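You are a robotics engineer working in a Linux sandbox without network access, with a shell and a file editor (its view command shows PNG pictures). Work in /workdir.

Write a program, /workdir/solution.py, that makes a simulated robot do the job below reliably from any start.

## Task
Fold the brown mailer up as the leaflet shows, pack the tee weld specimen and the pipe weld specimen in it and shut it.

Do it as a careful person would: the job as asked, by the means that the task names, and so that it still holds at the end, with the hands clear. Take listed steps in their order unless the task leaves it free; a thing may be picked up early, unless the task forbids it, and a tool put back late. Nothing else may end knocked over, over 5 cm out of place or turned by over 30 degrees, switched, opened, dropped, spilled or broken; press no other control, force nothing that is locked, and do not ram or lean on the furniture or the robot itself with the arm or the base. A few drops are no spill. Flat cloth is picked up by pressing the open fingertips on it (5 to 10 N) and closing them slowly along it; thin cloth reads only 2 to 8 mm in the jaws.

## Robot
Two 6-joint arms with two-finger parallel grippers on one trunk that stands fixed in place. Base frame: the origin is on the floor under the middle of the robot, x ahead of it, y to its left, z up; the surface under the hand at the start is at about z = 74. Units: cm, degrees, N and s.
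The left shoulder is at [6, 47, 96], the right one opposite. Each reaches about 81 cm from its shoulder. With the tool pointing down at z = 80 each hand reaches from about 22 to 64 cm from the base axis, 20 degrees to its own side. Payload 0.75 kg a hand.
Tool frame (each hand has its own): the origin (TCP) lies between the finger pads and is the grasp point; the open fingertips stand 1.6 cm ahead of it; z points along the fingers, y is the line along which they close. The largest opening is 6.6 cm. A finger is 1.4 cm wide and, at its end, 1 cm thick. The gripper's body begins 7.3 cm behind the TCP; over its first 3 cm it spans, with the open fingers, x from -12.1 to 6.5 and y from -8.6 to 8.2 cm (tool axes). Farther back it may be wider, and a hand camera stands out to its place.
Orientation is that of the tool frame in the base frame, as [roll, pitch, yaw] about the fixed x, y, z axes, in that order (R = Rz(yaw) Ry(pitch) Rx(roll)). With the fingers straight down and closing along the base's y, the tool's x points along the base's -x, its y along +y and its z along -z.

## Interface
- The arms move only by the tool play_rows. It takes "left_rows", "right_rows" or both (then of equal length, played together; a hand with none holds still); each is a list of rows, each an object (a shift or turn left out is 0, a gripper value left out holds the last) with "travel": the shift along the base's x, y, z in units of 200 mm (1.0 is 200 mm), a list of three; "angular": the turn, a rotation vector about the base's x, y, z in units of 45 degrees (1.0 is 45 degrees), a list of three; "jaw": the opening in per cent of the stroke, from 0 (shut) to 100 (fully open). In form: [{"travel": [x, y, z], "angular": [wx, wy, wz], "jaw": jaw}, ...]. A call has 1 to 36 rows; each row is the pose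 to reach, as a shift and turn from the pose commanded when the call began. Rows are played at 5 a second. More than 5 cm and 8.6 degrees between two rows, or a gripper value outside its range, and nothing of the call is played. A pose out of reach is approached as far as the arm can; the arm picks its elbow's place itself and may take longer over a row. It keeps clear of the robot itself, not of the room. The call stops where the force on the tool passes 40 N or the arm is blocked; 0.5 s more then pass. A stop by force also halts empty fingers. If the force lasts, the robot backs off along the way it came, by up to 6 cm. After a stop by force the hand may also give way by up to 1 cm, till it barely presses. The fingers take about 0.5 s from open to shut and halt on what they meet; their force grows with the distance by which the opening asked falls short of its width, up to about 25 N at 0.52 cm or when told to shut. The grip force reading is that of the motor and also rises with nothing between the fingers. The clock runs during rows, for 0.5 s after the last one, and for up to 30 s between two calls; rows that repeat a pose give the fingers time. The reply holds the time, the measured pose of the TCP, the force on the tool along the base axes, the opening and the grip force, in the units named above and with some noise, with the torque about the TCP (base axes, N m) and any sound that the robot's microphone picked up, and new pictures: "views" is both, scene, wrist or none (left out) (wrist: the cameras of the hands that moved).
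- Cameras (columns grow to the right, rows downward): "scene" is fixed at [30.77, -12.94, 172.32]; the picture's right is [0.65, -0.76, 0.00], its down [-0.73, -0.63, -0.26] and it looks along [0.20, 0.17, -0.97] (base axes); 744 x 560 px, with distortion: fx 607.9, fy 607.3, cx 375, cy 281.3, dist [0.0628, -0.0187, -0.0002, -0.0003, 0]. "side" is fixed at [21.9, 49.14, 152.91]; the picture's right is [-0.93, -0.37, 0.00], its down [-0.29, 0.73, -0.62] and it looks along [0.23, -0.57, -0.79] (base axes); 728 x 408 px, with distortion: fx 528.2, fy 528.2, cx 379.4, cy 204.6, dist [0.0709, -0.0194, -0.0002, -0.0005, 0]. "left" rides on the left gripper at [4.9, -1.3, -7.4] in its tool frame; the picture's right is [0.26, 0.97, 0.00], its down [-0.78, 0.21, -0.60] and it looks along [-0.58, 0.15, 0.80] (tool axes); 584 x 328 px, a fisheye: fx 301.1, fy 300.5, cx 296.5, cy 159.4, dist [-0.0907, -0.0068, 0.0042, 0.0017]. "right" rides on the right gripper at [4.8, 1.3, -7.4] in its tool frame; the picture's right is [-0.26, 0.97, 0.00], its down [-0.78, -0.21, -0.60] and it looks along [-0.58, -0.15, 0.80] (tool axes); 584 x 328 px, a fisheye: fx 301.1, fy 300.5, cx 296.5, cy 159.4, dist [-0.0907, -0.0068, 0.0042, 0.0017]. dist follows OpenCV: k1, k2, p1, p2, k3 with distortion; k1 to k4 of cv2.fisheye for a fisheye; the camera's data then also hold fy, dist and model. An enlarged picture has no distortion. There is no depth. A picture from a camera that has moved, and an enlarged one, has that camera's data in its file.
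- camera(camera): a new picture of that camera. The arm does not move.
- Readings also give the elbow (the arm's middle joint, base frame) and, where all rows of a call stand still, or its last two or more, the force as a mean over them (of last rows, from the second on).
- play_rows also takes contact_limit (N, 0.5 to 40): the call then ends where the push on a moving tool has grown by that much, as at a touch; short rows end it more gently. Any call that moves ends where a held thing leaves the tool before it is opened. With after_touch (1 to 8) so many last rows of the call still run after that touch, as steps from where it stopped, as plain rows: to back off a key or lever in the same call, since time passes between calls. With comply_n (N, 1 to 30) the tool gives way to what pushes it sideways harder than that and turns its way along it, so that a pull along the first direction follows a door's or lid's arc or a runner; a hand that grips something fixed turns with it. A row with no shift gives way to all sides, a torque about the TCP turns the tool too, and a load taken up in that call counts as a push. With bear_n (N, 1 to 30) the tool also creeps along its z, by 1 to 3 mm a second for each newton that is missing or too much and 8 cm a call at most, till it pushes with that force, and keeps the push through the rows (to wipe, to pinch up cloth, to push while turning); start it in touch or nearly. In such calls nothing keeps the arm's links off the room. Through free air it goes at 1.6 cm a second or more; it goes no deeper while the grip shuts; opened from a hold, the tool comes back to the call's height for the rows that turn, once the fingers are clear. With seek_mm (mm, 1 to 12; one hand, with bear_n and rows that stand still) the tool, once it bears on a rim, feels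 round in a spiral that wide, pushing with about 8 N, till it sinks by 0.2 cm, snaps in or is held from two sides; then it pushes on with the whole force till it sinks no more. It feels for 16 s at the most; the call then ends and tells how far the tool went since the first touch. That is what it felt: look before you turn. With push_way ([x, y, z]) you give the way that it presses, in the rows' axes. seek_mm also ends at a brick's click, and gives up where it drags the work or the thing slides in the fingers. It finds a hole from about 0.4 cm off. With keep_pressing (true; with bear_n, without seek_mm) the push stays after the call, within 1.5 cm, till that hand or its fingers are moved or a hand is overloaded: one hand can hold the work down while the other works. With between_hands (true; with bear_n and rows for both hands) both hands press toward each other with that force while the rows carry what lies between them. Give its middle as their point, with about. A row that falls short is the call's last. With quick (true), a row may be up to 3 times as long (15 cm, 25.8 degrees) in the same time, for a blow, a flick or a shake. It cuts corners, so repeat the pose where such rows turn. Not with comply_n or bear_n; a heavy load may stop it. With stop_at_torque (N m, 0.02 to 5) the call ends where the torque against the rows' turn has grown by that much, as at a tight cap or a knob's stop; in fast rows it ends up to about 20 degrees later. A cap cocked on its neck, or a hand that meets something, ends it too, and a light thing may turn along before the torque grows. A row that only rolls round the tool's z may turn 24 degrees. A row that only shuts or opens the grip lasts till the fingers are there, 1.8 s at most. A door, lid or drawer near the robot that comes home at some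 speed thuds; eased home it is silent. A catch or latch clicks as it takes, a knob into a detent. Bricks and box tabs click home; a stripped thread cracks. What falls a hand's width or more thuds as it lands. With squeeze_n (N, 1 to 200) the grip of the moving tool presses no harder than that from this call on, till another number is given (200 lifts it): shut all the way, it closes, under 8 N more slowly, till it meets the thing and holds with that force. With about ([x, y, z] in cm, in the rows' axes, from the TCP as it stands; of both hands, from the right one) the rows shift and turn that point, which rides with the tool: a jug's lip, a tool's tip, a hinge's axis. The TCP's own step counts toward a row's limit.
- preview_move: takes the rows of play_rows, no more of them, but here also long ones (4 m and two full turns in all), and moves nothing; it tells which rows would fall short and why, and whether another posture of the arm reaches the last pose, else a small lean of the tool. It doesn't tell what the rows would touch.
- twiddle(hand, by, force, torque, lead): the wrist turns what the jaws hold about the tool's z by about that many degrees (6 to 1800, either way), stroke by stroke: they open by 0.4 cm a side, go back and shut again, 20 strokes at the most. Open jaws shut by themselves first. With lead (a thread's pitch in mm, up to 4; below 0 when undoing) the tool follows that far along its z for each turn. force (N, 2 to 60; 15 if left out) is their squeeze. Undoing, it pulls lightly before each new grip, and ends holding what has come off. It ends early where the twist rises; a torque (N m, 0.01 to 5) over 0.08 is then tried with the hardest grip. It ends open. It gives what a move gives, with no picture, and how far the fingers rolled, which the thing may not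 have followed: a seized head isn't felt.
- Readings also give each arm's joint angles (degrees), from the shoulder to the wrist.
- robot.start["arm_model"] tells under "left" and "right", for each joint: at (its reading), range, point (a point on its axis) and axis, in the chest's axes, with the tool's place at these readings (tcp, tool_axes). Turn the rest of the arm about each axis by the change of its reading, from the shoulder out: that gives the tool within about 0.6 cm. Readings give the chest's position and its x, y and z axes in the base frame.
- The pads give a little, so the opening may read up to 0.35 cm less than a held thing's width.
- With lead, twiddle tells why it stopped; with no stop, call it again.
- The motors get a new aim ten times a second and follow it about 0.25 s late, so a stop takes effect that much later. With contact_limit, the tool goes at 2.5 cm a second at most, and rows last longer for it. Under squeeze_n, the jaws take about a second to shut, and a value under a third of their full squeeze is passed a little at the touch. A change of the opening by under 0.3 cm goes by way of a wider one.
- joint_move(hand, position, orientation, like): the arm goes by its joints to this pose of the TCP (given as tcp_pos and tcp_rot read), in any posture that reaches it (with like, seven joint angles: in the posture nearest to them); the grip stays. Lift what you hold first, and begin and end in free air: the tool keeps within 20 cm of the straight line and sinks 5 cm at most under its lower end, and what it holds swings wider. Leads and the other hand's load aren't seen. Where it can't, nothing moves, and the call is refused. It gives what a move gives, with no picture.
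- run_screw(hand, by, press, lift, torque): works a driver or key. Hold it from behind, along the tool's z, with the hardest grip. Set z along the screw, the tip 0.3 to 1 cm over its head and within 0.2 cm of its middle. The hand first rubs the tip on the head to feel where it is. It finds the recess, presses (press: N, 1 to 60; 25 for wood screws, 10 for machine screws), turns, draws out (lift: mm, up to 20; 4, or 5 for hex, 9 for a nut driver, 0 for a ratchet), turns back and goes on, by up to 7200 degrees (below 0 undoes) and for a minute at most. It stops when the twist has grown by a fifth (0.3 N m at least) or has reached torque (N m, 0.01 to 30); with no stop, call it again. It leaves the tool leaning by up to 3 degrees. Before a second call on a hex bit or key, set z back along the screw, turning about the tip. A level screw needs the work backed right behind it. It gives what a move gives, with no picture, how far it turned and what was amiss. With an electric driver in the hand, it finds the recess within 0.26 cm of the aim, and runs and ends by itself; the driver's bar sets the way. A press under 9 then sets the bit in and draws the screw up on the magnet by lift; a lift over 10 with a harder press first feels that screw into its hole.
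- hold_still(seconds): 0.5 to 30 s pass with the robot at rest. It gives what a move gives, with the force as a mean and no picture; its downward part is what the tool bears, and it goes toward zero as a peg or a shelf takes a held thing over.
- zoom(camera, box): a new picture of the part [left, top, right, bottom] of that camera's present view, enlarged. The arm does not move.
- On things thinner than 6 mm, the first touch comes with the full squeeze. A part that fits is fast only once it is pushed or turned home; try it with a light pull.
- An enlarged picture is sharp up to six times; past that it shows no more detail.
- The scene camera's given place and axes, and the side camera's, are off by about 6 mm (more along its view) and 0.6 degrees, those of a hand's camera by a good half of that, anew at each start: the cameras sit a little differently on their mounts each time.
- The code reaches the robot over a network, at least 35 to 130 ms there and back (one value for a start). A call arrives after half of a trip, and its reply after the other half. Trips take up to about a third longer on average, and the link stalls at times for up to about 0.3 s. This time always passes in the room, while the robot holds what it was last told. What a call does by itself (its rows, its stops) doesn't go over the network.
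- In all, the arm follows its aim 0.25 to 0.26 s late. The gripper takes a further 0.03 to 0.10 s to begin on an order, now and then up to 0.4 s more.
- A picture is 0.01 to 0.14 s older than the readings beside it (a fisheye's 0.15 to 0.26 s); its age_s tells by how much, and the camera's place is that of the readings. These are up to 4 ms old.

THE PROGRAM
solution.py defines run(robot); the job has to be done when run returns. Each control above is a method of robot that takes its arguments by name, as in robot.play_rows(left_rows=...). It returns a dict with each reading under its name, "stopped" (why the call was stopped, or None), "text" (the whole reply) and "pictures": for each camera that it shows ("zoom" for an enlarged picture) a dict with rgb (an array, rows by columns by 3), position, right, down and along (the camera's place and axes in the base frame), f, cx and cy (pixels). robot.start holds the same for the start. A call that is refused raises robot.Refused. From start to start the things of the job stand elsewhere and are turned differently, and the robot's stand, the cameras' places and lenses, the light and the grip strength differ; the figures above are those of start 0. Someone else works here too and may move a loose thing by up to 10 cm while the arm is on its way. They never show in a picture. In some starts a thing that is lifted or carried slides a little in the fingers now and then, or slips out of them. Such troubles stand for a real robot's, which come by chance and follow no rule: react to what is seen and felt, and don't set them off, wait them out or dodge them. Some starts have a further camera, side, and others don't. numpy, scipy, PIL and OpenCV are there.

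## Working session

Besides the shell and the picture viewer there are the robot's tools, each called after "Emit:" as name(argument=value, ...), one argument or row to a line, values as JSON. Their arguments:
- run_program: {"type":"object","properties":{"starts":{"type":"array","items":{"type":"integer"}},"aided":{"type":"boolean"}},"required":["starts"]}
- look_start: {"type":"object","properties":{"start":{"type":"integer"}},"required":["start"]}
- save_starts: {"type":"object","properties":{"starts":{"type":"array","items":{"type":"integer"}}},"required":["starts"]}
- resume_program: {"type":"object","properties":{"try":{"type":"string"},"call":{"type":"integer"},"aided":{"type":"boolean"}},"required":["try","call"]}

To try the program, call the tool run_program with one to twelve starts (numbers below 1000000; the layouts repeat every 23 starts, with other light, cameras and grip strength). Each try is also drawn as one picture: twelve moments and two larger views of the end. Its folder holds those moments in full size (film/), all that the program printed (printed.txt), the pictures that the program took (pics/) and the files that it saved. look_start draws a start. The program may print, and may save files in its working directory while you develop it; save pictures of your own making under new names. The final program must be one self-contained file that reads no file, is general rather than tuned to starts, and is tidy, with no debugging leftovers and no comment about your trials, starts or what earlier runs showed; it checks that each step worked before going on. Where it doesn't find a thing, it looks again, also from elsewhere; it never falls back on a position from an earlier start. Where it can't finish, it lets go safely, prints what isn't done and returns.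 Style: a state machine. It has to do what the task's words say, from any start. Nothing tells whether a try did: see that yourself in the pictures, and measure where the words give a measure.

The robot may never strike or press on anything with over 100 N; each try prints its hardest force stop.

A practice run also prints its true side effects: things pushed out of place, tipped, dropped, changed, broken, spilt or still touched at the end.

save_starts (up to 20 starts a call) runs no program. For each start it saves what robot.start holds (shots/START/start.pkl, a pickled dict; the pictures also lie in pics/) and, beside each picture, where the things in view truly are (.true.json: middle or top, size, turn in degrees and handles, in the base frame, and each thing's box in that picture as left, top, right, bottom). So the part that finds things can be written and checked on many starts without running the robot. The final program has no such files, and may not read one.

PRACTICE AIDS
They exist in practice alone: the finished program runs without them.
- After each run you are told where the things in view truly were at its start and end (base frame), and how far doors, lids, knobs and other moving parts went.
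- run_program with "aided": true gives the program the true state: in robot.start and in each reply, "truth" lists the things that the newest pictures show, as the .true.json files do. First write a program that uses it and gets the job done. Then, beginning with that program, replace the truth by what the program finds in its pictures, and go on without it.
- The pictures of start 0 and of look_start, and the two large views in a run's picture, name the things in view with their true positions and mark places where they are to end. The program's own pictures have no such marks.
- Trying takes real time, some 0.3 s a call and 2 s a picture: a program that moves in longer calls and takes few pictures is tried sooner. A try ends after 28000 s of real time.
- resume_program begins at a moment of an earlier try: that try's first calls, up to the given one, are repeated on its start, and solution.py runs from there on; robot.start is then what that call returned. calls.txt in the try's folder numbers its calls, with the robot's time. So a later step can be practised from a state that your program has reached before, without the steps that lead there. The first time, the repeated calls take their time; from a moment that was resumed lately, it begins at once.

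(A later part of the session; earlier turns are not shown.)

```bash
cd /workdir; cat src/items.py src/pack.py
```

```text
# ---------------------------------------------------------------- the specimens and the table

class Item:
    """A specimen that lies flat. The tee's bar lies along its yaw, and its stem points to the left of that."""

    def __init__(self, name, x, y, yaw=0.0, merit=0.0):
        self.name, self.x, self.y, self.yaw, self.merit = name, x, y, yaw, merit

    @property
    def place(self):
        return vec(self.x, self.y, TABLE)

    def grips(self):
        """Ways to grip it: (point on the table, azimuth of the gripper's overhang, width)."""
        if self.name == 'pipe':
            return [(self.place, spin, 4.2) for spin in range(0, 360, 15)]
        stem = self.place + 0.5 * rot(Z, self.yaw) @ Y
        return [(point, self.yaw + turn + half, width) for half in (0, 180)
                for point, turn, width in ((self.place, 0, 4.2), (stem, 90, 0.8))]


HEIGHT = 1.6
# how dark the shade round its foot is, how bright its top may be, its radius with that shade, and a sure match
LOOKS = {'tee': (1.3, (-0.4, 0.3), 3.6, 0.73), 'pipe': (1.6, (-1.0,), 3.2, 0.57)}
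ON_CARD = {'tee': (0.0, (1.6,), 3.2, 0.66), 'pipe': (0.0, (2.5,), 2.7, 0.62)}


def details(image, step):
    return cv2.GaussianBlur(image, (0, 0), 0.12 / step) - cv2.GaussianBlur(image, (0, 0), 0.7 / step)


def likeness(name, yaw, eye, grid, step):
    """A specimen as the eye sees it, drawn in the plane of its top: that top, its sides, and the shade round its foot."""
    def cover(down, welds):
        x, y = ((grid + (grid - eye[:2]) * down / eye[2]) @ rot(Z, yaw)[:2, :2]).transpose(2, 0, 1)
        if name == 'pipe':
            depth = 0.23 - np.abs(np.hypot(x, y) - 1.87)
        else:
            depth = np.max([np.minimum(2.5 - np.abs(x), 0.4 - np.abs(y + 1.7)), np.minimum(0.4 - np.abs(x), 2.1 - np.abs(y)),
                            np.minimum(welds - np.hypot(x, y + 1.3), y + 1.3)], 0)
        return np.clip(0.5 + depth / step, 0, 1).astype(np.float32)

    layers = [cover(down, 1.2) for down in np.linspace(0, HEIGHT, 4)]
    top, figure = cover(0, 0), np.max(layers, 0)
    return top, figure - top, cv2.GaussianBlur(layers[-1], (0, 0), 0.8 / step) * (1 - figure)


def match_item(view, name, middle, half, step, yaws, on_card):
    """A specimen's best place within half of a point, and by how much that is better than a sure match.

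    On the table it shows by its brightness and its shade, on card by being grey.
    """
    dark, gleams, radius, sure = (ON_CARD if on_card else LOOKS)[name]
    z, n, m = TABLE + HEIGHT + CARD * on_card, int((half + 4) / step), int(4 / step)
    grid = np.mgrid[-n:n + 1, -n:n + 1].transpose(1, 2, 0) * step
    pixels = view.project(np.dstack([grid + middle[:2], np.full(grid.shape[:2], z)]))
    brown, used = sample(view.brown, pixels), view.inside(pixels).astype(np.float32)
    image = -np.clip(brown, 0, 1) if on_card else np.log(sample(view.light, pixels) + 0.15)
    if not on_card:
        card = cv2.erode((brown > 0.55).astype(np.uint8), np.ones((int(1.2 / step),) * 2))
        used *= cv2.dilate(card, np.ones((int(1.7 / step),) * 2)) == 0
    around = cv2.GaussianBlur(image * used, (0, 0), 1 / step) / (cv2.GaussianBlur(used, (0, 0), 1 / step) + 1e-4)
    image = details(np.where(used > 0, image, around), step) * used
    patch = grid[n - m:n + m + 1, n - m:n + m + 1]
    disc = (np.linalg.norm(patch, axis=2) < radius).astype(np.float32)
    noise = 0.06 if on_card else 0.02
    energy = np.sqrt(np.maximum(cv2.matchTemplate(image * image, disc, cv2.TM_CCORR), 0) + noise ** 2 * disc.sum())
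    found = []
    for yaw in yaws if name == 'tee' else [0]:
        top, sides, shade = likeness(name, yaw, view.position - (*middle[:2], z), patch, step)
        for gleam in gleams:
            model = details(gleam * top + (sides if on_card else -sides) - dark * shade, step) * disc
            score = cv2.matchTemplate(image, model / np.linalg.norm(model), cv2.TM_CCORR) / energy
            i, j = np.unravel_index(score.argmax(), score.shape)
            found.append(Item(name, *grid[i + m, j + m] + middle[:2], yaw, score[i, j] - sure))
    return max(found, key=merit)


def merit(item):
    return item.merit


def find_item(view, name, middle, radius, on_card=False):
    """What is most like a specimen within a radius of a point."""
    tile = 4 if view.fisheye else 9
    steps = np.arange(tile - radius, radius, 2 * tile)
    spots = [middle + vec(x, y, 0) for x in steps for y in steps]
    found = [match_item(view, name, spot, tile, 0.25, range(0, 360, 15), on_card) for spot in spots]
    return max((match_item(view, name, item.place, 0.6, 0.1, item.yaw + np.arange(-10, 11, 2.5), on_card)
                for item in sorted(found, key=merit)[-3:]), key=merit)


def gaps(points, others):
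    """Each point's distance, seen from above, from the nearest of the others."""
    if not len(others):
        return np.full(len(points), np.inf)
    return cKDTree(np.asarray(others)[:, :2]).query(np.asarray(points)[:, :2])[0]


class Table:
    """Where the table is bare, where the leaflet's pictures are, and where the mailer is to be worked on."""

    def __init__(self, view, box):
        grid = table_grid(1.0, (10, 85), (-60, 60)).reshape(-1, 3)
        pixels = view.project(grid)
        seen, blank = view.inside(pixels), gaps(grid, card_points(box)) < 1.6
        brown, light = sample(view.brown, pixels), sample(view.light, pixels)
        around = np.median(light[seen & ~blank & (gaps(grid, card_points(box)) < 5)])
        self.leaflet = grid[seen & (brown > 0.6) & (gaps(grid, card_points(box)) > 3) & (grid[:, 0] > box.x)]
        bare = blank | (seen & (light > 0.8 * around))
        self.bare, self.barred = grid[bare], grid[~bare]
        self.flat = min((Box(x, y, SQUARE) for x in np.arange(30, 35.1, 0.5) for y in range(-6, 7, 2)), key=self.drawbacks)
        self.work, self.middle = Box(36.0, self.flat.y, SQUARE), Box(35.5, 0, SQUARE)

    def drawbacks(self, flat):
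        """Of a place for the flat blank: it must lie on the table and clear of the leaflet."""
        borne = np.r_[flat.world([(x, y, 0) for x in (-14, 14) for y in (-3, 0, 3)]),
                      Box(36.0, flat.y, SQUARE).world([(-19, y, 0) for y in (-6, 0, 6)])]
        crowded = max(4.5 - gaps(flat.world(RIM[0]), self.leaflet).min(), 0)
        return 5 * crowded + (gaps(borne, self.bare) > 0.8).sum() + 0.1 * abs(flat.y) + 0.2 * (35 - flat.x)

    def in_use(self, box):
        """Points over which the mailer or the fingers will pass."""
        places = [box.toward(self.flat, f) for f in np.linspace(0, 1, 9)] + [self.work]
        reach = [(s * x, y, 0) for s in (1, -1) for x in (12, 16, 20, 24, 27) for y in (-7, 0, 7) if x < 21 or y == 0]
        return np.concatenate([card_points(Box(b.x, b.y, b.yaw)) for b in places]
                              + [self.work.world(reach), self.flat.world(reach + [(15, 16.7, 0)])])


# ---------------------------------------------------------------- handling the specimens

SPECIMENS = ('tee', 'pipe')
LEAN = 16


class Packing(Folds):

    def __init__(self, robot):
        super().__init__(robot)
        self.items = {}
        self.unseen = []                            # places where a hand's camera has failed to show a specimen

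    def on_floor(self, item):
        x, y, _ = np.abs(self.box.local(item.place))
        return x < 8 and y < 4.5

    def in_box(self, name):
        return self.on_floor(self.items[name])

    def hand_view(self, arm):
        self.wait(0.7)
        return Shot(arm, self.picture(arm.name)).view

    def look_inside(self, arm):
        """Looks for the specimens on the mailer's floor; returns the names of those that lie there."""
        self.travel({arm: (self.at(1, 0, -3, 10), self.box.R @ tool(270, 26, 90), OPEN)})
        view = self.hand_view(arm)
        found = [find_item(view, name, self.box.origin, 8, True) for name in SPECIMENS]
        found = {item.name: item for item in found if item.merit > 0 and self.on_floor(item)}
        self.items.update(found)
        return list(found)

    def find_items(self, names):
        """Looks for specimens with the scene camera, moving the arms aside to one place after another."""
        best = {name: Item(name, 0, 0, merit=-1) for name in names}
        for which in range(len(PARKING)):
            self.travel({arm: self.park_pose(arm, which) for arm in self.arms.values()})
            last = [self.items[name].place for name in names if name in self.items]
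            for middle in last + [vec(48, -27, TABLE), vec(48, 27, TABLE)]:
                view = self.overhead(middle, 30)
                for on_card in (False, True)[:1 + (which > 0)]:
                    for name in [name for name in names if best[name].merit <= 0]:
                        best[name] = max(best[name], find_item(view, name, middle, 36, on_card), key=merit)
                if min(map(merit, best.values())) > 0:
                    return self.items.update(best)
        least = min(best.values(), key=merit)
        if least.merit < -0.12:
            raise Trouble('the %s specimen was not found' % least.name)
        self.items.update(best)

    def close_look(self, arm, item):
        """The specimen as the hand's camera sees it; where it was expected, a weak match will do.

        If the scene camera has found it again where the hand's camera showed nothing, that place is taken.
        """
        view = self.hand_view(arm)
        for radius, on_card in ((4, False), (12, False), (12, True)):
            seen = find_item(view, item.name, item.place, radius, on_card)
            if seen.merit > (-0.25 if np.linalg.norm(seen.place - item.place) < 0.8 else -0.05):
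                return seen
        return item if gaps([item.place], self.unseen)[0] < 1 else None

    def grip_for(self, item):
        """The best way to take a specimen: the arm, its pose, its tilt and the width to be held."""
        others = [other.place + Z for other in self.items.values() if other.name != item.name]
        leaflet = self.table.leaflet[gaps(self.table.leaflet, [item.place]) < 22]
        leaflet = [p + vec(0.5 * h - 3.5, 0, h) for p in leaflet[::3] for h in (2, 8, 14)]
        for arm in sorted(self.arms.values(), key=lambda arm: arm.side * (self.box.y - item.y)):
            points, ways = np.vstack([self.obstacles(arm), *others, *leaflet]), []
            for tilt in (LEAN, 0, -16, 32, -32, 42):
                for point, spin, width in item.grips():
                    R = tool(spin, tilt, spin + 180)
                    tip = point + (0.2 + clearance(R, 0)) * Z + 0.5 * R[:, 2] * (1, 1, 0)
                    qs = [arm.solve(tip + h * Z, R, HOME, 6) for h in (0, 9)]
                    if all(q is not None and q[4] > 20 for q in qs):
                        room = min(room_around(tip + h * Z, R, OPEN, points) for h in (0, 4.5, 9))
                        worth = 40 * min(room, 2) - abs(tilt - LEAN) - 2 * width - 0.1 * abs(qs[0][5] + 120 * arm.side)
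                        ways.append((worth, arm, tip, R, tilt, width))
            if ways:
                return max(ways, key=lambda way: way[0])[1:]
        raise Trouble('the %s specimen is out of reach' % item.name)

    def hover(self, name):
        """Brings a hand over a specimen, looking at it on the way down; returns the grip, or None if it has moved."""
        item = self.items[name]
        arm, tip, R, tilt, width = self.grip_for(item)
        self.travel({arm: (tip + 9 * Z, R, OPEN)})
        for _ in range(2):
            seen = self.close_look(arm, item)
            self.items[name] = seen or item
            if not seen or np.linalg.norm(seen.place - item.place) > 1.5 or abs(wrap(seen.yaw - item.yaw)) > 12:
                self.go(arm, (vec(*arm.aim[0][:2], tip[2] + 9),), speed=10)
                return None
            turn = rot(Z, wrap(seen.yaw - item.yaw))
            item, tip, R = seen, seen.place + turn @ (tip - item.place), turn @ R
            self.go(arm, (tip + 4 * Z, R), speed=10)
        self.settle(arm)
        return arm, tip, R, tilt, width

    def pick(self, name):
        """Takes a specimen off the table."""
        grip = self.hover(name) or self.hover(name) or self.hover(name)
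        if not grip:
            self.unseen.append(self.items[name].place)
            raise Trouble('the %s specimen is not where it was seen' % name)
        arm, tip, R, tilt, width = grip
        self.go(arm, (tip,), speed=5)
        self.go(arm, (None, None, 0), speed=8, hold=3, squeeze_n=200)
        if not width - 0.7 < arm.gap < width + 0.9:
            raise Trouble('the %s specimen is not in the fingers' % name)
        self.go(arm, (tip + 3 * Z,), speed=6, carrying=True)
        return arm, tip, R, tilt

    def let_go(self, arm):
        self.go(arm, (None, None, min(arm.gap + 1.2, OPEN)), speed=4, hold=2)

    def stow(self, name):
        """Sets a specimen down at the nearest free spot that is in easy reach."""
        arm, tip, R, _ = self.pick(name)
        item, spots = self.items[name], self.table.bare
        reach = gaps(spots, arm.points[1:2])
        room = np.minimum(gaps(spots, self.table.in_use(self.box)) - 7, gaps(spots, self.table.leaflet) - 12)
        room = np.minimum(room, gaps(spots, self.table.barred) - 4)
        room = np.minimum(room, gaps(spots, [other.place for other in self.items.values() if other is not item]) - 10)
        cost = 10 * np.maximum(-room, 0) + 10 * np.maximum(np.abs(reach - 45) - 7, 0) + gaps(spots, [item.place])
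        for spot in spots[np.argsort(cost)[:40]]:
            for yaw in (0, 30, -30, 60, -60):
                there = spot + rot(Z, yaw) @ (tip - item.place), rot(Z, yaw) @ R
                if all(arm.solve(there[0] + h * Z, there[1], margin=6) is not None for h in (0, 8)):
                    self.go(arm, (there[0] + 3 * Z, there[1]), (there[0] + 0.25 * Z,), speed=8, carrying=True)
                    self.items[name] = Item(name, *spot[:2], item.yaw + yaw)
                    self.let_go(arm)
                    self.rise(arm, by=8)
                    self.travel({arm: self.park_pose(arm)})
                    return
        self.go(arm, (tip,), speed=6)
        raise Trouble('there is no spot for the %s specimen' % name)

    def pack(self, name):
        """Lays a specimen on the mailer's floor, beside the other one."""
        arm, _, _, tilt = self.pick(name)
        packed = [self.box.local(self.items[other].place)[0] for other in SPECIMENS if other != name and self.in_box(other)]
        s = -np.sign(packed[0]) if packed else -arm.side
        R = self.box.R @ tool(270, LEAN, 90)
        tip = self.at(s, 3.2, 0.2, CARD + 0.3 + clearance(R, 0) + 2.3 * sind(abs(LEAN - tilt)))
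        self.go(arm, (arm.aim[0] + 4.5 * Z,), speed=8, carrying=True)
        self.travel({arm: (tip + self.way(0, -1.5, 7.5), R)}, carrying=True)
        self.settle(arm)
        self.go(arm, (tip + self.way(0, -0.5, 3),), (tip,), speed=6, carrying=True)
        self.let_go(arm)
        self.go(arm, (tip + self.way(0, -2, 9),), speed=10)
        self.look_inside(arm)
```

```bash
cd /workdir; cat src/folds.py
```

```text
# ---------------------------------------------------------------- folding

class Folds(Hands):
    """Card springs back to a little over half of its fold, so each crease is bent well past its final angle."""

    def sweep(self, arm, name, pose, to, speed=8):
        """Leads a hand along pose(angle) while a crease goes to an angle."""
        self.go(arm, *[pose(a) for a in span(self.box.angles[name], to)], speed=speed)
        self.box.angles[name] = to

    def check_grip(self, arm, what):
        if not 0.1 < arm.gap < 0.8:
            raise Trouble('the %s is not in the fingers' % what)

    # ------------------------------------------------------------ from flat to the first grip

    def drag_path(self, arm, stages, spots):
        """The stops of a hand that presses on the first of the spots which it can follow all the way."""
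        s = -arm.side if abs(wrap(self.box.yaw - SQUARE)) < 90 else arm.side
        for x, y in spots:
            points = [stage.world(s * x, y, 0) for stage in stages]
            for R in [tool(0, tilt, -55 * arm.side) for tilt in (0, 12, 24, 36, 45)]:
                stops = [(p, R, 0.0, arm.solve(p, R, HOME, 8)) for p in points]
                if all(q is not None and room_around(p, R, 0, np.empty((0, 3))) > 0.3 for p, _, _, q in stops):
                    if gaps(points, self.table.bare).max() < 1:
                        return stops
        raise Trouble('the %s hand cannot follow the mailer' % arm.name)

    def drag(self, goal, tried=0, give=0.7):
        """Slides the flat blank to a place with both hands pressing on it."""
        turn = np.clip(wrap(goal.yaw - self.box.yaw), -80, 80)
        goal = Box(goal.x, goal.y, self.box.yaw + turn, self.box.angles)
        stages = [self.box.toward(goal, f) for f in np.linspace(0, 1, 4 + int(abs(turn) / 8))]
        spots = np.roll([(14, 0), (11.3, 8), (10.5, 16.5), (11.3, -8)], -(tried // 4), 0)
        paths = {arm: self.drag_path(arm, stages, spots) for arm in self.arms.values()}
        self.move({arm: [(path[0][0] + 10 * Z, *path[0][1:3])] for arm, path in paths.items()})
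        self.press({arm: path[0][:3] for arm, path in paths.items()}, give=give)
        levels = {arm: arm.aim[0][2] + give * arm.softness(arm.aim_q) for arm in paths}
        self.move({arm: [(vec(*p[:2], levels[arm] - give * arm.softness(q)),) for p, _, _, q in path[1:]]
                   for arm, path in paths.items()}, speed=5, hold=3)
        self.box = goal
        self.rise(*paths, by=10)

    def peel_wing(self):
        """Raises the right wing: a finger presses on its edge and takes it along by friction."""
        arm, holder, now = self.right, self.left, max(self.box.angles['wingR'], 0)
        hold, R = self.facing(1, 135, 25, 45), self.facing(1, 90, 21, 72)
        hinge, out = self.at(1, WING_X, 16.7, 0), self.way(1, 0, 0)
        self.move({holder: [(self.at(1, -6, 16.7, 6), hold, 0)], arm: [(self.at(1, 15, 16.7, 6), R, 0)]})
        self.press({holder: (self.at(1, -6, 16.7, 0), hold, 0)})
        felt = self.press({arm: (hinge + (WING + 1.45) * out, R, 0.0)}, level=0, give=0.15)[arm]
        ground = np.clip(felt, -0.4, 0.3) + clearance(R, 0) - WING * sind(now)
        edge = hinge + (WING * cosd(now) - 0.5) * out
        self.move({arm: [(vec(*edge[:2], arm.aim[0][2]),)], holder: [(holder.aim[0] + 0.5 * out,)]}, speed=5)
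        self.creep(arm, 0.5 * Z, 6)
        self.creep(arm, 0.5 * Z, 6)
        for a in span(now + 8, 88, 15):
            reach = WING * cosd(a) + 1.0 - np.interp(a, (30, 75), (1.5, 0.2))
            self.go(arm, (hinge + reach * out + (WING * sind(min(a, 58 + now)) + ground) * Z,), speed=5)
        self.wait(4)
        self.go(arm, (self.at(1, 14, 16.7, 5),), (self.at(1, 14, 16.7, 9),), speed=8)
        self.rise(holder)
        self.box.angles['wingR'] = 46

    def wing_grip(self, back, wing, lead=0.0, play=0.0, out=0.0):
        """Fingers astride the right wing's edge; they are steeper than the wing by lead."""
        edge = self.on('wingR', 1, 13.15, 17.0, back=back, lid=0, wingR=wing)[0]
        R = self.box.R @ placements({'back': back, 'wingR': wing + lead})['wingR'][0]
        across = 2.1 * sind(lead) / cosd(lead)
        return edge + R @ vec(out - 2.1, 0, across / 2), R @ np.array([-Y, Z, -X]).T, across + 2 * play

    def lift_lid(self, most=88):
        """Lifts the lid by its wing, which starts the back wall's crease."""
        arm, holder = self.right, self.left
        hold, spot = self.facing(-1, 70, 35, 100), self.at(-1, 3, 1, 0)
        back, wing = max(self.box.angles['back'], 0), self.box.angles['wingR']
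        lead = max(54 - wing, 0)
        start = self.wing_grip(back, wing, lead, 1.2, 4.5)
        self.move({holder: [(spot + 8 * Z, hold, 0)], arm: [(start[0] + 5 * Z, *start[1:]), start]})
        self.press({holder: (spot, hold, 0)})
        self.settle(arm)
        self.go(arm, self.wing_grip(back, wing, lead, 1.2), self.wing_grip(back, wing, lead, 0.3), speed=5)
        self.go(arm, *[self.wing_grip(back, wing + a, lead - a, 0.3) for a in span(0, lead)],
                self.wing_grip(back, wing + lead), speed=2, hold=2, squeeze_n=12)
        self.sweep(arm, 'back', lambda a: self.wing_grip(a, np.interp(a, (back + 8, 70), (wing + lead, -16))), most, 10)
        self.wait(8)
        self.sweep(arm, 'back', lambda a: self.wing_grip(a, -3), 54, 12)
        self.box.angles.update(back=46, wingR=3)
        self.go(arm, self.wing_grip(53, -3, 0, 1.3), self.wing_grip(53, -3, 0, 1.3, 6), speed=12, squeeze_n=200)
        self.rise(holder, by=8)

    def front_grip(self, wall, floor=0.0, lead=0.0, play=0.0, out=0.0):
        """Fingers astride the front wall's edge. Wall and floor are slopes; the fingers are steeper by lead."""
        hinge = vec(4.6, HALF_Y - 2 * HALF_Y * cosd(floor), 2 * HALF_Y * sind(floor) + 0.4)
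        edge = hinge + WALL * vec(0, -cosd(wall), sind(wall))
        up, normal = vec(0, -cosd(wall + lead), sind(wall + lead)), vec(0, sind(wall + lead), cosd(wall + lead))
        along = -up * cosd(8) - X * sind(8)
        across = 3.3 * sind(lead) / cosd(lead)
        return (self.box.world(edge + (out - 3.3) * up + across / 2 * normal),
                self.box.R @ np.array([np.cross(along, normal), -normal, along]).T, min(across + 2 * play, OPEN))

    def raise_front(self, place, most=110):
        """Presses the raised lid down, which tips the front wall into the air, and bends that wall in the other hand."""
        arm, holder, back = self.right, self.left, self.box.angles['back']
        R = self.facing(-1, 0, 22, 135)

        def on_lid(angle, off=0.0):
            point, normal = self.on('lid', -1, 4.0, HALF_Y + 10.0, back=angle, lid=0)
            return against(point - off * normal, -normal, R)

        self.go(holder, (on_lid(back)[0] + 5 * Z, R, 0), on_lid(back, 1.5))
        self.go(holder, *[on_lid(a) for a in span(back, 2)], speed=6)
        floor = back - 4
        wall = floor + max(self.box.angles['front'], 0)
        lead = max(np.interp(self.box.x, (29.5, 31.5), (84, 72)) - wall, 0)        # steeper near the trunk
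        self.go(arm, self.front_grip(wall, floor, lead, 3, 12), self.front_grip(wall, floor, lead, 3, 5))
        self.settle(arm)
        self.go(arm, self.front_grip(wall, floor, lead, 3), self.front_grip(wall, floor, lead, 0.2), speed=6)
        self.go(arm, *[self.front_grip(wall + a, floor, lead - a) for a in span(0, lead, 5)], speed=4, hold=2)
        self.go(holder, (holder.aim[0] + 14 * Z,), self.look_pose(-1))
        start, path = self.box.bent({'front': 85}), []
        for f in span(floor, 0, 5):
            self.box = start.toward(place, 1 - f / floor)
            path.append(self.front_grip(np.interp(f, (0, floor), (85, wall + lead)), f))
        self.go(arm, *path, speed=8)
        self.sweep(arm, 'front', self.front_grip, most, 10)
        self.wait(5)
        self.go(arm, *[self.front_grip(a) for a in span(most, 80)], self.front_grip(60, 0, 20, 3), speed=10, hold=2)
        self.box.angles['front'] = 60
        self.rise(arm, by=8)

    # ------------------------------------------------------------ front and back walls

    def nearer(self):
        """The side whose hand is nearer to the mailer."""
        return 1 if self.box.y < 2.5 else -1

    def hold_flap(self, s, y=0.0, jaw=OPEN, give=1.1):
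        """Presses a side flap onto the table."""
        spot, R = self.at(s, 17.8, y, 0), self.facing(s, 0, 18, 180)
        self.go(self.hand(s), (spot + 12 * Z, R, jaw))
        self.press({self.hand(s): (spot, R, jaw)}, give=give)

    def level_floor(self):
        """Sets down a mailer that rests tipped toward its lid."""
        s = self.nearer()
        self.hold_flap(s, -1.0, 0.0, 0.3)
        self.box.angles['floor'] = 0.0
        self.rise(self.hand(s), by=12)

    def set_front(self, most=158):
        s = self.nearer()
        arm, holder, R = self.hand(s), self.hand(-s), self.facing(s, 105, 20, 195)

        def pose(front, off=0.0):
            point, normal = self.on('front', s, -3.0, -HALF_Y - np.interp(front, (90, 125), (4.9, 4.4)), front=front)
            if front < 90:
                point, normal = point - self.way(0, cosd(front), 0), self.way(0, -1, 0)
            return against(point + off * normal, normal, R)

        self.hold_flap(-s)
        start = pose(self.box.angles['front'], 1.3)
        self.go(arm, (start[0] + self.way(3 * s, 0, 9), R, 0), start)
        self.sweep(arm, 'front', pose, 132)
        self.sweep(arm, 'front', pose, most, 1.5)
        self.go(arm, (arm.aim[0] + self.way(0, 0.3, -1.2),), speed=1)
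        self.wait(16)
        self.sweep(arm, 'front', pose, 70, 12)
        self.box.angles.update(front=87, fearR=-8, fearL=-8)
        self.move({arm: [(arm.aim[0] + self.way(3 * s, 0, 9),)], holder: [(holder.aim[0] + 10 * Z,)]}, speed=8)

    def set_back(self, most=158):
        s = self.nearer()
        arm = self.hand(s)

        def pose(back, r=16.8, off=0.0):
            R = self.facing(s, 190, 58, np.interp(r, (12, 16.8), (216, np.interp(back, (45, 100), (178, 195)))))
            point, normal = self.on('back', s, 6.2, HALF_Y + r, back=back)
            return against(point + off * normal, normal, R)

        self.hold_flap(-s)
        start = pose(self.box.angles['back'], off=2.5)
        self.go(arm, (self.at(s, 20, -4, 16), start[1], 0), (start[0] + self.way(8 * s, 0, 0),), start)
        self.sweep(arm, 'back', pose, 128)
        self.go(arm, *[pose(128, r) for r in span(16.8, 4.9, 1)], speed=8)
        self.sweep(arm, 'back', partial(pose, r=4.9), most, 2)
        for _ in range(2):
            self.go(arm, (arm.aim[0] - self.way(0, 0.25, 0.7),), speed=2)
        self.wait(16)
        self.sweep(arm, 'back', partial(pose, r=4.5), 89, 10)
        self.box.angles.update(back=86, bearR=-8, bearL=-8)
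        self.go(arm, (arm.aim[0] + self.way(11 * s, 2, 2),), (self.at(s, 21, 0, 10),))
        self.rise(self.hand(-s), by=12)

    def wall_grip(self, s, x, lean, jaw=0.0, height=3.0, roll=0.0):
        """Fingers astride the front wall; roll tips the mailer about the floor's edge on this hand's side."""
        point = self.on('front', s, x, -HALF_Y - 2.2, front=90 - (min(lean, 5) if jaw else lean))[0] + (height - 2.2) * Z
        edge, turn = self.at(s, HALF_X, 0, 0), rot(self.way(0, 1, 0), s * roll)
        R = self.leaning(lean, self.facing(s, 1.6 * max(lean - 4, 0), 15, 180))
        return edge + turn @ (point - edge), turn @ R, jaw

    def hold_wall(self, s, x):
        """Grips the front wall from above, at x toward the hand's own side."""
        arm, grip = self.hand(s), partial(self.wall_grip, s, x)
        self.go(arm, grip(25, 4, 14), grip(17, 4, 7.5))
        self.settle(arm)
        self.go(arm, grip(9, 4, 4.5), grip(4, 2), grip(4, 0.6), speed=6)
        self.go(arm, grip(4), speed=2, hold=3)
        self.check_grip(arm, 'front wall')
        self.box.angles['front'] = 86

    def leave_wall(self, s, x):
        grip = partial(self.wall_grip, s, x)
        self.go(self.hand(s), grip(4, 2.5), grip(10, 4, 4.5), grip(17, 4, 7.5), grip(25, 4, 14), speed=10)

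    def slide(self, goal):
        """Takes the mailer by its front wall and slides it to a place."""
        s, start, path = 1 if self.box.y < goal.y else -1, self.box, []
        self.hold_wall(s, 2.0)
        for share in span(0, 1, 0.25):
            self.box = start.toward(goal, share)
            path.append(self.wall_grip(s, 2.0, 4))
        self.go(self.hand(s), *path, speed=5, hold=2)
        self.leave_wall(s, 2.0)

    # ------------------------------------------------------------ ears and sides

    def fold_ear(self, s, name, most=156):
        arm, wall, way = (self.hand(s), 'front', -1) if name[0] == 'f' else (self.hand(s), 'back', 1)
        first, last = (vec(162, 56, 197), vec(168, 60, 180)) if way < 0 else (vec(150, 56, 188), vec(159, 60, 165))

        def pose(ear, off=0.0, sunk=None):
            """The finger sinks toward the end; this keeps the ear from bending its wall outward."""
            R = self.facing(s, *first + (last - first) * np.clip(ear / 90, 0, 1))
            radius, height = np.interp(ear, (0, 90, 120), (4.1, 3.1, 2.8)), np.interp(sunk or ear, (0, 105, 156), (2.2, 2.5, 2.0))
            point, normal = self.on(name, s, EAR_X + radius, way * (HALF_Y + height), **{name: ear, wall: 86})
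            return against(vec(*point[:2], TABLE + height) + off * normal, normal, R)

        start = pose(self.box.angles[name], 1.4)
        self.go(arm, (start[0] + self.way(8 * s, 0, 5), start[1], 0), (start[0] + self.way(5 * s, 0, 1),), start)
        self.sweep(arm, name, pose, most)
        self.wait(7)
        self.sweep(arm, name, partial(pose, sunk=most), 75, 10)
        self.box.angles[name] = 86
        self.go(arm, (self.at(s, 20, 0, 8),))

    def back_stop(self, s, off=0.0):
        """Fingers behind the back wall."""
        point, normal = self.on('back', s, 7.3, HALF_Y + 4.1)
        return against(point + off * normal, normal, self.facing(s, 188, 65, 207))

    def straighten_back(self, s):
        """Pushes the back wall upright from behind."""
        arm, start = self.hand(s), self.back_stop(s, 1.0)
        self.travel({arm: (start[0] + self.way(7 * s, 0, 1), start[1], 0)})
        self.go(arm, start)
        self.box.angles['back'] = 95
        self.go(arm, self.back_stop(s), speed=4, hold=8)
        self.box.angles['back'] = 87
        self.go(arm, self.back_stop(s, 0.8), (start[0] + self.way(8 * s, 0, 1),), speed=12)

    def under_side(self, s, angle):
        """Fingers under the side flap, which stands at an angle."""
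        outer, top, inner = sided(s, 'outer', 'top', 'inner')
        tilt = np.interp(angle, (20, 90), (55, 24))
        R = self.facing(s, np.interp(tilt, (24, 35, 45, 55), (265, 220, 175, 160)), tilt, 180)
        point, normal = self.on(inner, s, np.interp(angle, (35, 90), (20.1, 19.1)), -2, **{outer: angle, top: 0, inner: 0})
        return against(point + 1.5 * sind(max(35 - angle, 0)) * normal, normal, R)

    def over_side(self, s, angle, wall=90.0):
        """One finger on the inner wall, which has been rolled over by an angle, and the other outside the outer wall."""
        outer, top, inner = sided(s, 'outer', 'top', 'inner')
        tilt = np.interp(angle, (0, 90, 165), (24, 14, 0))
        R = self.leaning(np.interp(angle, (0, 60), (0, 8)), self.facing(s, np.interp(angle, (0, 30), (265, 270)), tilt, 180))
        along = np.interp(angle, (0, 60, 135, 148, 160, 180), (19.1, 19.0, 20.5, 20.8, 21.3, 20.5))
        point, normal = self.on(inner, s, along, -2, **{outer: wall, top: angle / 2, inner: angle / 2})
        n = np.abs(normal @ R)
        finger = point + normal * (0.7 * n[0] + 0.5 * n[1] + CARD / 2)
        out = R[:, 1] * np.sign(R[:, 1] @ self.way(s, 0, 0))
        room = HALF_X + WALL * cosd(wall) + np.interp(angle, (75, 120, 160, 180), (1.6, 0.5, 0.4, 0.1)) - s * self.box.local(finger)[0]
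        jaw = np.clip(room / cosd(tilt) - 0.5, 0, OPEN * min(angle / 50, 1))
        return finger + out * (0.5 + jaw / 2), R, jaw

    def raise_side(self, s):
        """Stands a side flap up. If it lies on the table, the hand on the front wall tips the mailer to let a finger under."""
        arm, holder, outer = self.hand(s), self.hand(-s), sided(s, 'outer')[0]
        flat = self.box.angles[outer] < 22
        now = 14 if flat else self.box.angles[outer] - 8
        start = self.under_side(s, now)
        self.travel({arm: (start[0] + self.way(4 * s, 0, 0.3), start[1], 0)})
        if flat:
            self.go(holder, *[self.wall_grip(-s, 5.5, 4, roll=a) for a in (5, 10)], speed=8)
        self.go(arm, start, speed=8)
        if flat:
            self.go(holder, *[self.wall_grip(-s, 5.5, 4, roll=a) for a in (5, 0)], speed=6)
        self.box.angles[outer] = now
        self.sweep(arm, outer, partial(self.under_side, s), 90)

    def lower_side(self, s):
        arm, outer = self.hand(s), sided(s, 'outer')[0]
        self.sweep(arm, outer, partial(self.under_side, s), 36, 14)
        self.box.angles[outer] = 43
        self.go(arm, (arm.aim[0] + self.way(4 * s, 0, 0),))

    def catch_side(self, s):
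        """Stands up a side that has been rolled over before and has sprung back; returns how far it is rolled."""
        arm, (outer, top, inner) = self.hand(s), sided(s, 'outer', 'top', 'inner')

        def pose(angle):
            R = self.facing(s, np.interp(angle, (55, 90), (236, 262)), np.interp(angle, (55, 90), (28, 22)), 180)
            out = R[:, 1] * np.sign(R[:, 1] @ self.way(s, 0, 0))
            point, normal = self.on(outer, s, HALF_X + 5.1, -2, **{outer: angle})
            return point + 0.7 * normal - out * (OPEN / 2 + 0.5), R, OPEN

        start = pose(self.box.angles[outer])
        self.travel({arm: (start[0] + self.way(6 * s, 0, 0.5), *start[1:])})
        self.go(arm, start, speed=8)
        self.sweep(arm, outer, pose, 91, 6)
        return self.box.angles[top] + self.box.angles[inner] + 10

    def roll_side(self, s, now=0.0):
        """Rolls the inner wall over the ears."""
        self.go(self.hand(-s), self.wall_grip(-s, 5.5, 1), speed=6)
        for a, b in ((now, max(now, 148)), (max(now, 148), 160), (160, 168), (168, 180)):
            self.go(self.hand(s), *[self.over_side(s, c) for c in span(a, b, 4)], speed=6)
        self.box.angles.update(zip(sided(s, 'top', 'inner', 'fear', 'bear'), (95, 85, 90, 90)))

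    def straddle_side(self, s):
        """Sets the fingers astride a side that stays rolled by itself."""
        arm, (tip, R, jaw) = self.hand(s), self.over_side(s, 180)
        self.go(self.hand(-s), self.wall_grip(-s, 5.5, 1), speed=6)
        self.travel({arm: (tip - 8 * R[:, 2], R, 3.0)})
        self.settle(arm)
        self.go(arm, (tip,), (tip, R, jaw), speed=6)

    def press_side(self, s, clicks):
        """Pinches the rolled side and presses it down until its tab clicks into the floor's slot."""
        arm = self.hand(s)
        low = arm.aim[0]
        for up, squeeze in ((0, 8), (1.0, 10), (1.5, 13)):
            self.go(arm, (low + up * Z, None, 0), speed=4, hold=2, squeeze_n=6)
            self.go(arm, (None, None, 0), hold=4, squeeze_n=200)
            self.go(arm, (low + (up / 2 - 1.2) * Z,), speed=2, hold=2, squeeze_n=squeeze)
            if self.clicks > clicks:
                break
        self.go(arm, (None, None, 2.5), (arm.aim[0] - 8 * arm.aim[1][:, 2],), speed=8, squeeze_n=200)
        self.travel({arm: self.look_pose(s)})

    # ------------------------------------------------------------ wings, tuck flap and lid

    def lid_grip(self, s, jaw=0.0, up=0.0, x=3.0):
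        """Fingers astride the upright lid, from above."""
        return self.on('lid', s, x, 18.6 + up)[0], self.leaning(3 + up, self.facing(s, 0, 8 + 2 * up, 180)), jaw

    def fold_wing(self, s):
        """A wing that rests far inward would block the tuck flap, so it is bent no further than need be."""
        arm, holder, name, grip = self.hand(s), self.hand(-s), sided(s, 'wing')[0], partial(self.lid_grip, -s)

        def pose(wing, off=0.0):
            R = self.facing(s, 150, 62, np.interp(wing, (0, 90), (188, 162)))
            point, normal = self.on(name, s, WING_X + np.interp(wing, (0, 90, 120), (4.3, 3.4, 3.1)), 17.0, **{name: wing})
            return against(point + off * normal, normal, R)

        self.travel({holder: grip(OPEN, 3.5, 19)})
        self.go(holder, grip(OPEN, 3.5), speed=12)
        self.settle(holder)
        self.go(holder, grip(OPEN, 0.5), speed=8)
        self.box.angles['lid'] = 93 - self.box.angles['back']
        self.go(holder, grip(0.8), speed=6)
        self.go(holder, grip(), speed=2, hold=3)
        self.check_grip(holder, 'lid')
        start = pose(self.box.angles[name], 1.4)
        self.travel({arm: (start[0] + self.way(5 * s, 0, 0), start[1], 0)})
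        self.go(arm, start)
        self.sweep(arm, name, pose, 170 if s > 0 else 166)
        self.wait(7)
        self.sweep(arm, name, pose, 80, 10)
        self.box.angles[name] = 92
        self.go(arm, (self.at(s, 20, 0, 14),))
        self.go(holder, grip(5), grip(5, 3.5), grip(5, 3.5, 19), speed=12)
        self.box.angles['lid'] = 3

    def tuck_grip(self, lid, tuck, jaw=0.0, up=0.0):
        """Fingers astride the tuck flap, from its free end."""
        point = self.on('tuck', 1, 0.0, 22.7, lid=lid, tuck=tuck)[0]
        R = self.leaning(self.box.angles['back'] - 90 + lid + tuck, self.facing(1, 180, 23, 180))
        return point - up * R[:, 2], R, jaw

    def fold_tuck(self, most=88):
        arm, grip, lid, now = self.right, self.tuck_grip, self.box.angles['lid'], self.box.angles['tuck']
        self.travel({self.left: self.park_pose(self.left), arm: grip(lid, now, 5, 6)})
        self.settle(arm)
        self.go(arm, grip(lid, now, 5), grip(lid, now, 0.8), speed=8)
        self.go(arm, grip(lid, now), speed=2, hold=3)
        self.check_grip(arm, 'tuck flap')
        self.box.angles['back'] += 2
        self.sweep(arm, 'tuck', lambda a: grip(lid + np.interp(a - now, (0, 10, 60), (0, 5, 3)), a), most, 7)
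        self.wait(7)
        rest = 0.58 * most
        self.sweep(arm, 'tuck', partial(grip, lid), rest, 10)
        self.go(arm, grip(lid, rest, 3), grip(lid, rest, 3, 6), speed=10)
        self.box.angles['back'] -= 2

    def open_lid(self, most=-37):
        """Bends a half shut lid back with the fingers between tuck flap and wing; the other hand presses on the left side."""
        arm, holder, R, hold = self.right, self.left, self.facing(1, 150, 65, 180), self.facing(-1, 180, 25, 180)

        def pose(lid, out=0.0):
            point = self.on('tuck', 1, 7.9, 24.5, lid=lid, tuck=self.box.angles['tuck'] / 2 + 58)[0]
            return point + (1.8 - out) * R[:, 2], R, 0.0

        self.travel({holder: (self.at(-1, 11, -3.3, 11), hold, 0), arm: pose(self.box.angles['lid'], 6)})
        self.press({holder: (self.at(-1, 9.4, -3.3, 0), hold, 0)}, level=WALL, give=0.4)
        self.settle(arm)
        self.go(arm, pose(self.box.angles['lid']), speed=6)
        self.sweep(arm, 'lid', pose, most)
        self.wait(7)
        self.sweep(arm, 'lid', pose, 3)
        self.move({arm: [pose(3, 6)], holder: [(self.at(-1, 11, -3.3, 11),)]}, speed=8)
        self.box.angles['back'] = 84

    def on_tuck(self, lid, tuck, off=0.0, spare=OPEN):
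        """One finger on the tuck flap; the other is clear of the lid by spare."""
        R = self.leaning(max(lid + tuck / 2 - 90, 20), self.facing(1, 180, np.interp(lid, (0, 30), (22, 10)), 180))
        across = R[:, 1] * np.sign(R[:, 1] @ self.way(0, 1, 0))
        point, normal = self.on('tuck', 1, -4.0, 21.0 + np.interp(lid + tuck, (50, 100, 125), (4.3, 4.0, 3.5)), lid=lid, tuck=tuck)
        n = np.abs(normal @ R)
        inner = point + normal * (0.7 * n[0] + 0.5 * n[1] + off) + 0.5 * across
        point, normal = self.on('lid', 1, -4.0, 18.0, lid=lid)
        jaw = ((point - inner) @ normal + 0.7 * abs(normal @ R[:, 0])) / (across @ normal) + spare
        jaw = min(jaw, np.interp(lid, (6, 22), (0, OPEN)))
        return inner + across * jaw / 2, R, jaw

    def on_lid(self, lid, lean, jaw):
        """The rear finger on the lid."""
        R = self.leaning(lean, self.facing(1, 180, np.interp(lean, (0, 30), (16, 10)), 180))
        across = R[:, 1] * np.sign(R[:, 1] @ self.way(0, 1, 0))
        point, normal = self.on('lid', 1, -4.0, 17.8, lid=lid)
        return point + normal * 0.7 * abs(normal @ R[:, 0]) - across * jaw / 2, R, jaw

    def lead_tuck(self, stages):
        """Goes through stages in one call, so that the pinch never eases; the card is given time at each."""
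        path = []
        for a, b in zip(stages, stages[1:]):
            for lid, tuck, spare, push in np.linspace(a, b, 3)[[1, 2, 2, 2]]:
                tip, R, jaw = self.on_tuck(lid, tuck, 0, spare)
                path.append((tip + push * self.way(0.5, 1, -0.4), R, jaw))
        self.go(self.right, *path, speed=6)

    def shut_lid(self):
        """Tucks the flap in behind the front wall and presses the lid home, the other hand backing the mailer."""
        arm, holder, on_tuck, on_lid = self.right, self.left, self.on_tuck, self.on_lid
        lid, tuck = self.box.angles['lid'], self.box.angles['tuck']
        start, stop = on_tuck(lid, tuck, 2.0), self.back_stop(-1, 1.0)
        self.travel({holder: (stop[0] + self.way(-7, 0, 1), stop[1], 0), arm: (start[0] + 2.5 * Z, *start[1:])})
        self.move({holder: [stop], arm: [start]}, speed=8)
        self.settle(holder, arm)
        lid += min(self.box.angles['back'] - 88, 0)
        self.box.angles['back'] = 90
        self.move({holder: [self.back_stop(-1, -0.2)], arm: [on_tuck(lid, tuck)]}, speed=4)
        self.lead_tuck([(lid, tuck, OPEN, 0)] + [stage for stage in BENDING if stage[1] > tuck + 5])
        self.lead_tuck([BENDING[-1], *PINCHING])
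        if arm.error()[2] > 0.85:
            raise Trouble('the tuck flap has landed on the front wall')
        for stage in PRESSING:
            self.go(arm, on_lid(*stage), speed=6)
        self.box.angles.update(lid=90, tuck=90)
        self.wait(15)
        self.go(arm, on_lid(97, 16, OPEN), on_lid(97, 16, 2.5), speed=4, hold=4)       # sets the front wall upright
        self.go(arm, on_lid(94, 16, 4.5), speed=4)
        self.go(arm, (arm.aim[0] + 1.5 * Z,), speed=2)
        self.move({arm: [(arm.aim[0] + 2 * Z,), (arm.aim[0] + 8 * Z,)],
                   holder: [self.back_stop(-1, 1.0), (self.at(-1, 18, 8, 8),)]}, speed=8)


# lid, tuck flap, the rear finger's room over the lid, and how far the hand leads against the card's spring
BENDING = ((8, 55, OPEN, 0), (15, 70, OPEN, 0), (24, 85, OPEN, 0.2), (35, 98, 3, 0.6))
PINCHING = ((43, 108, 1.0, 1.0), (47, 114, -0.2, 0.8), (51, 119, -0.2, 0.4), (60, 119, -0.2, 0.3), (68, 117, -0.25, 0.3))
# lid, the fingers' lean and their opening
PRESSING = ((72, 22, 4.0), (77, 3, 4.2), (82, 3, OPEN), (92, 6, OPEN), (101, 8, OPEN))
```

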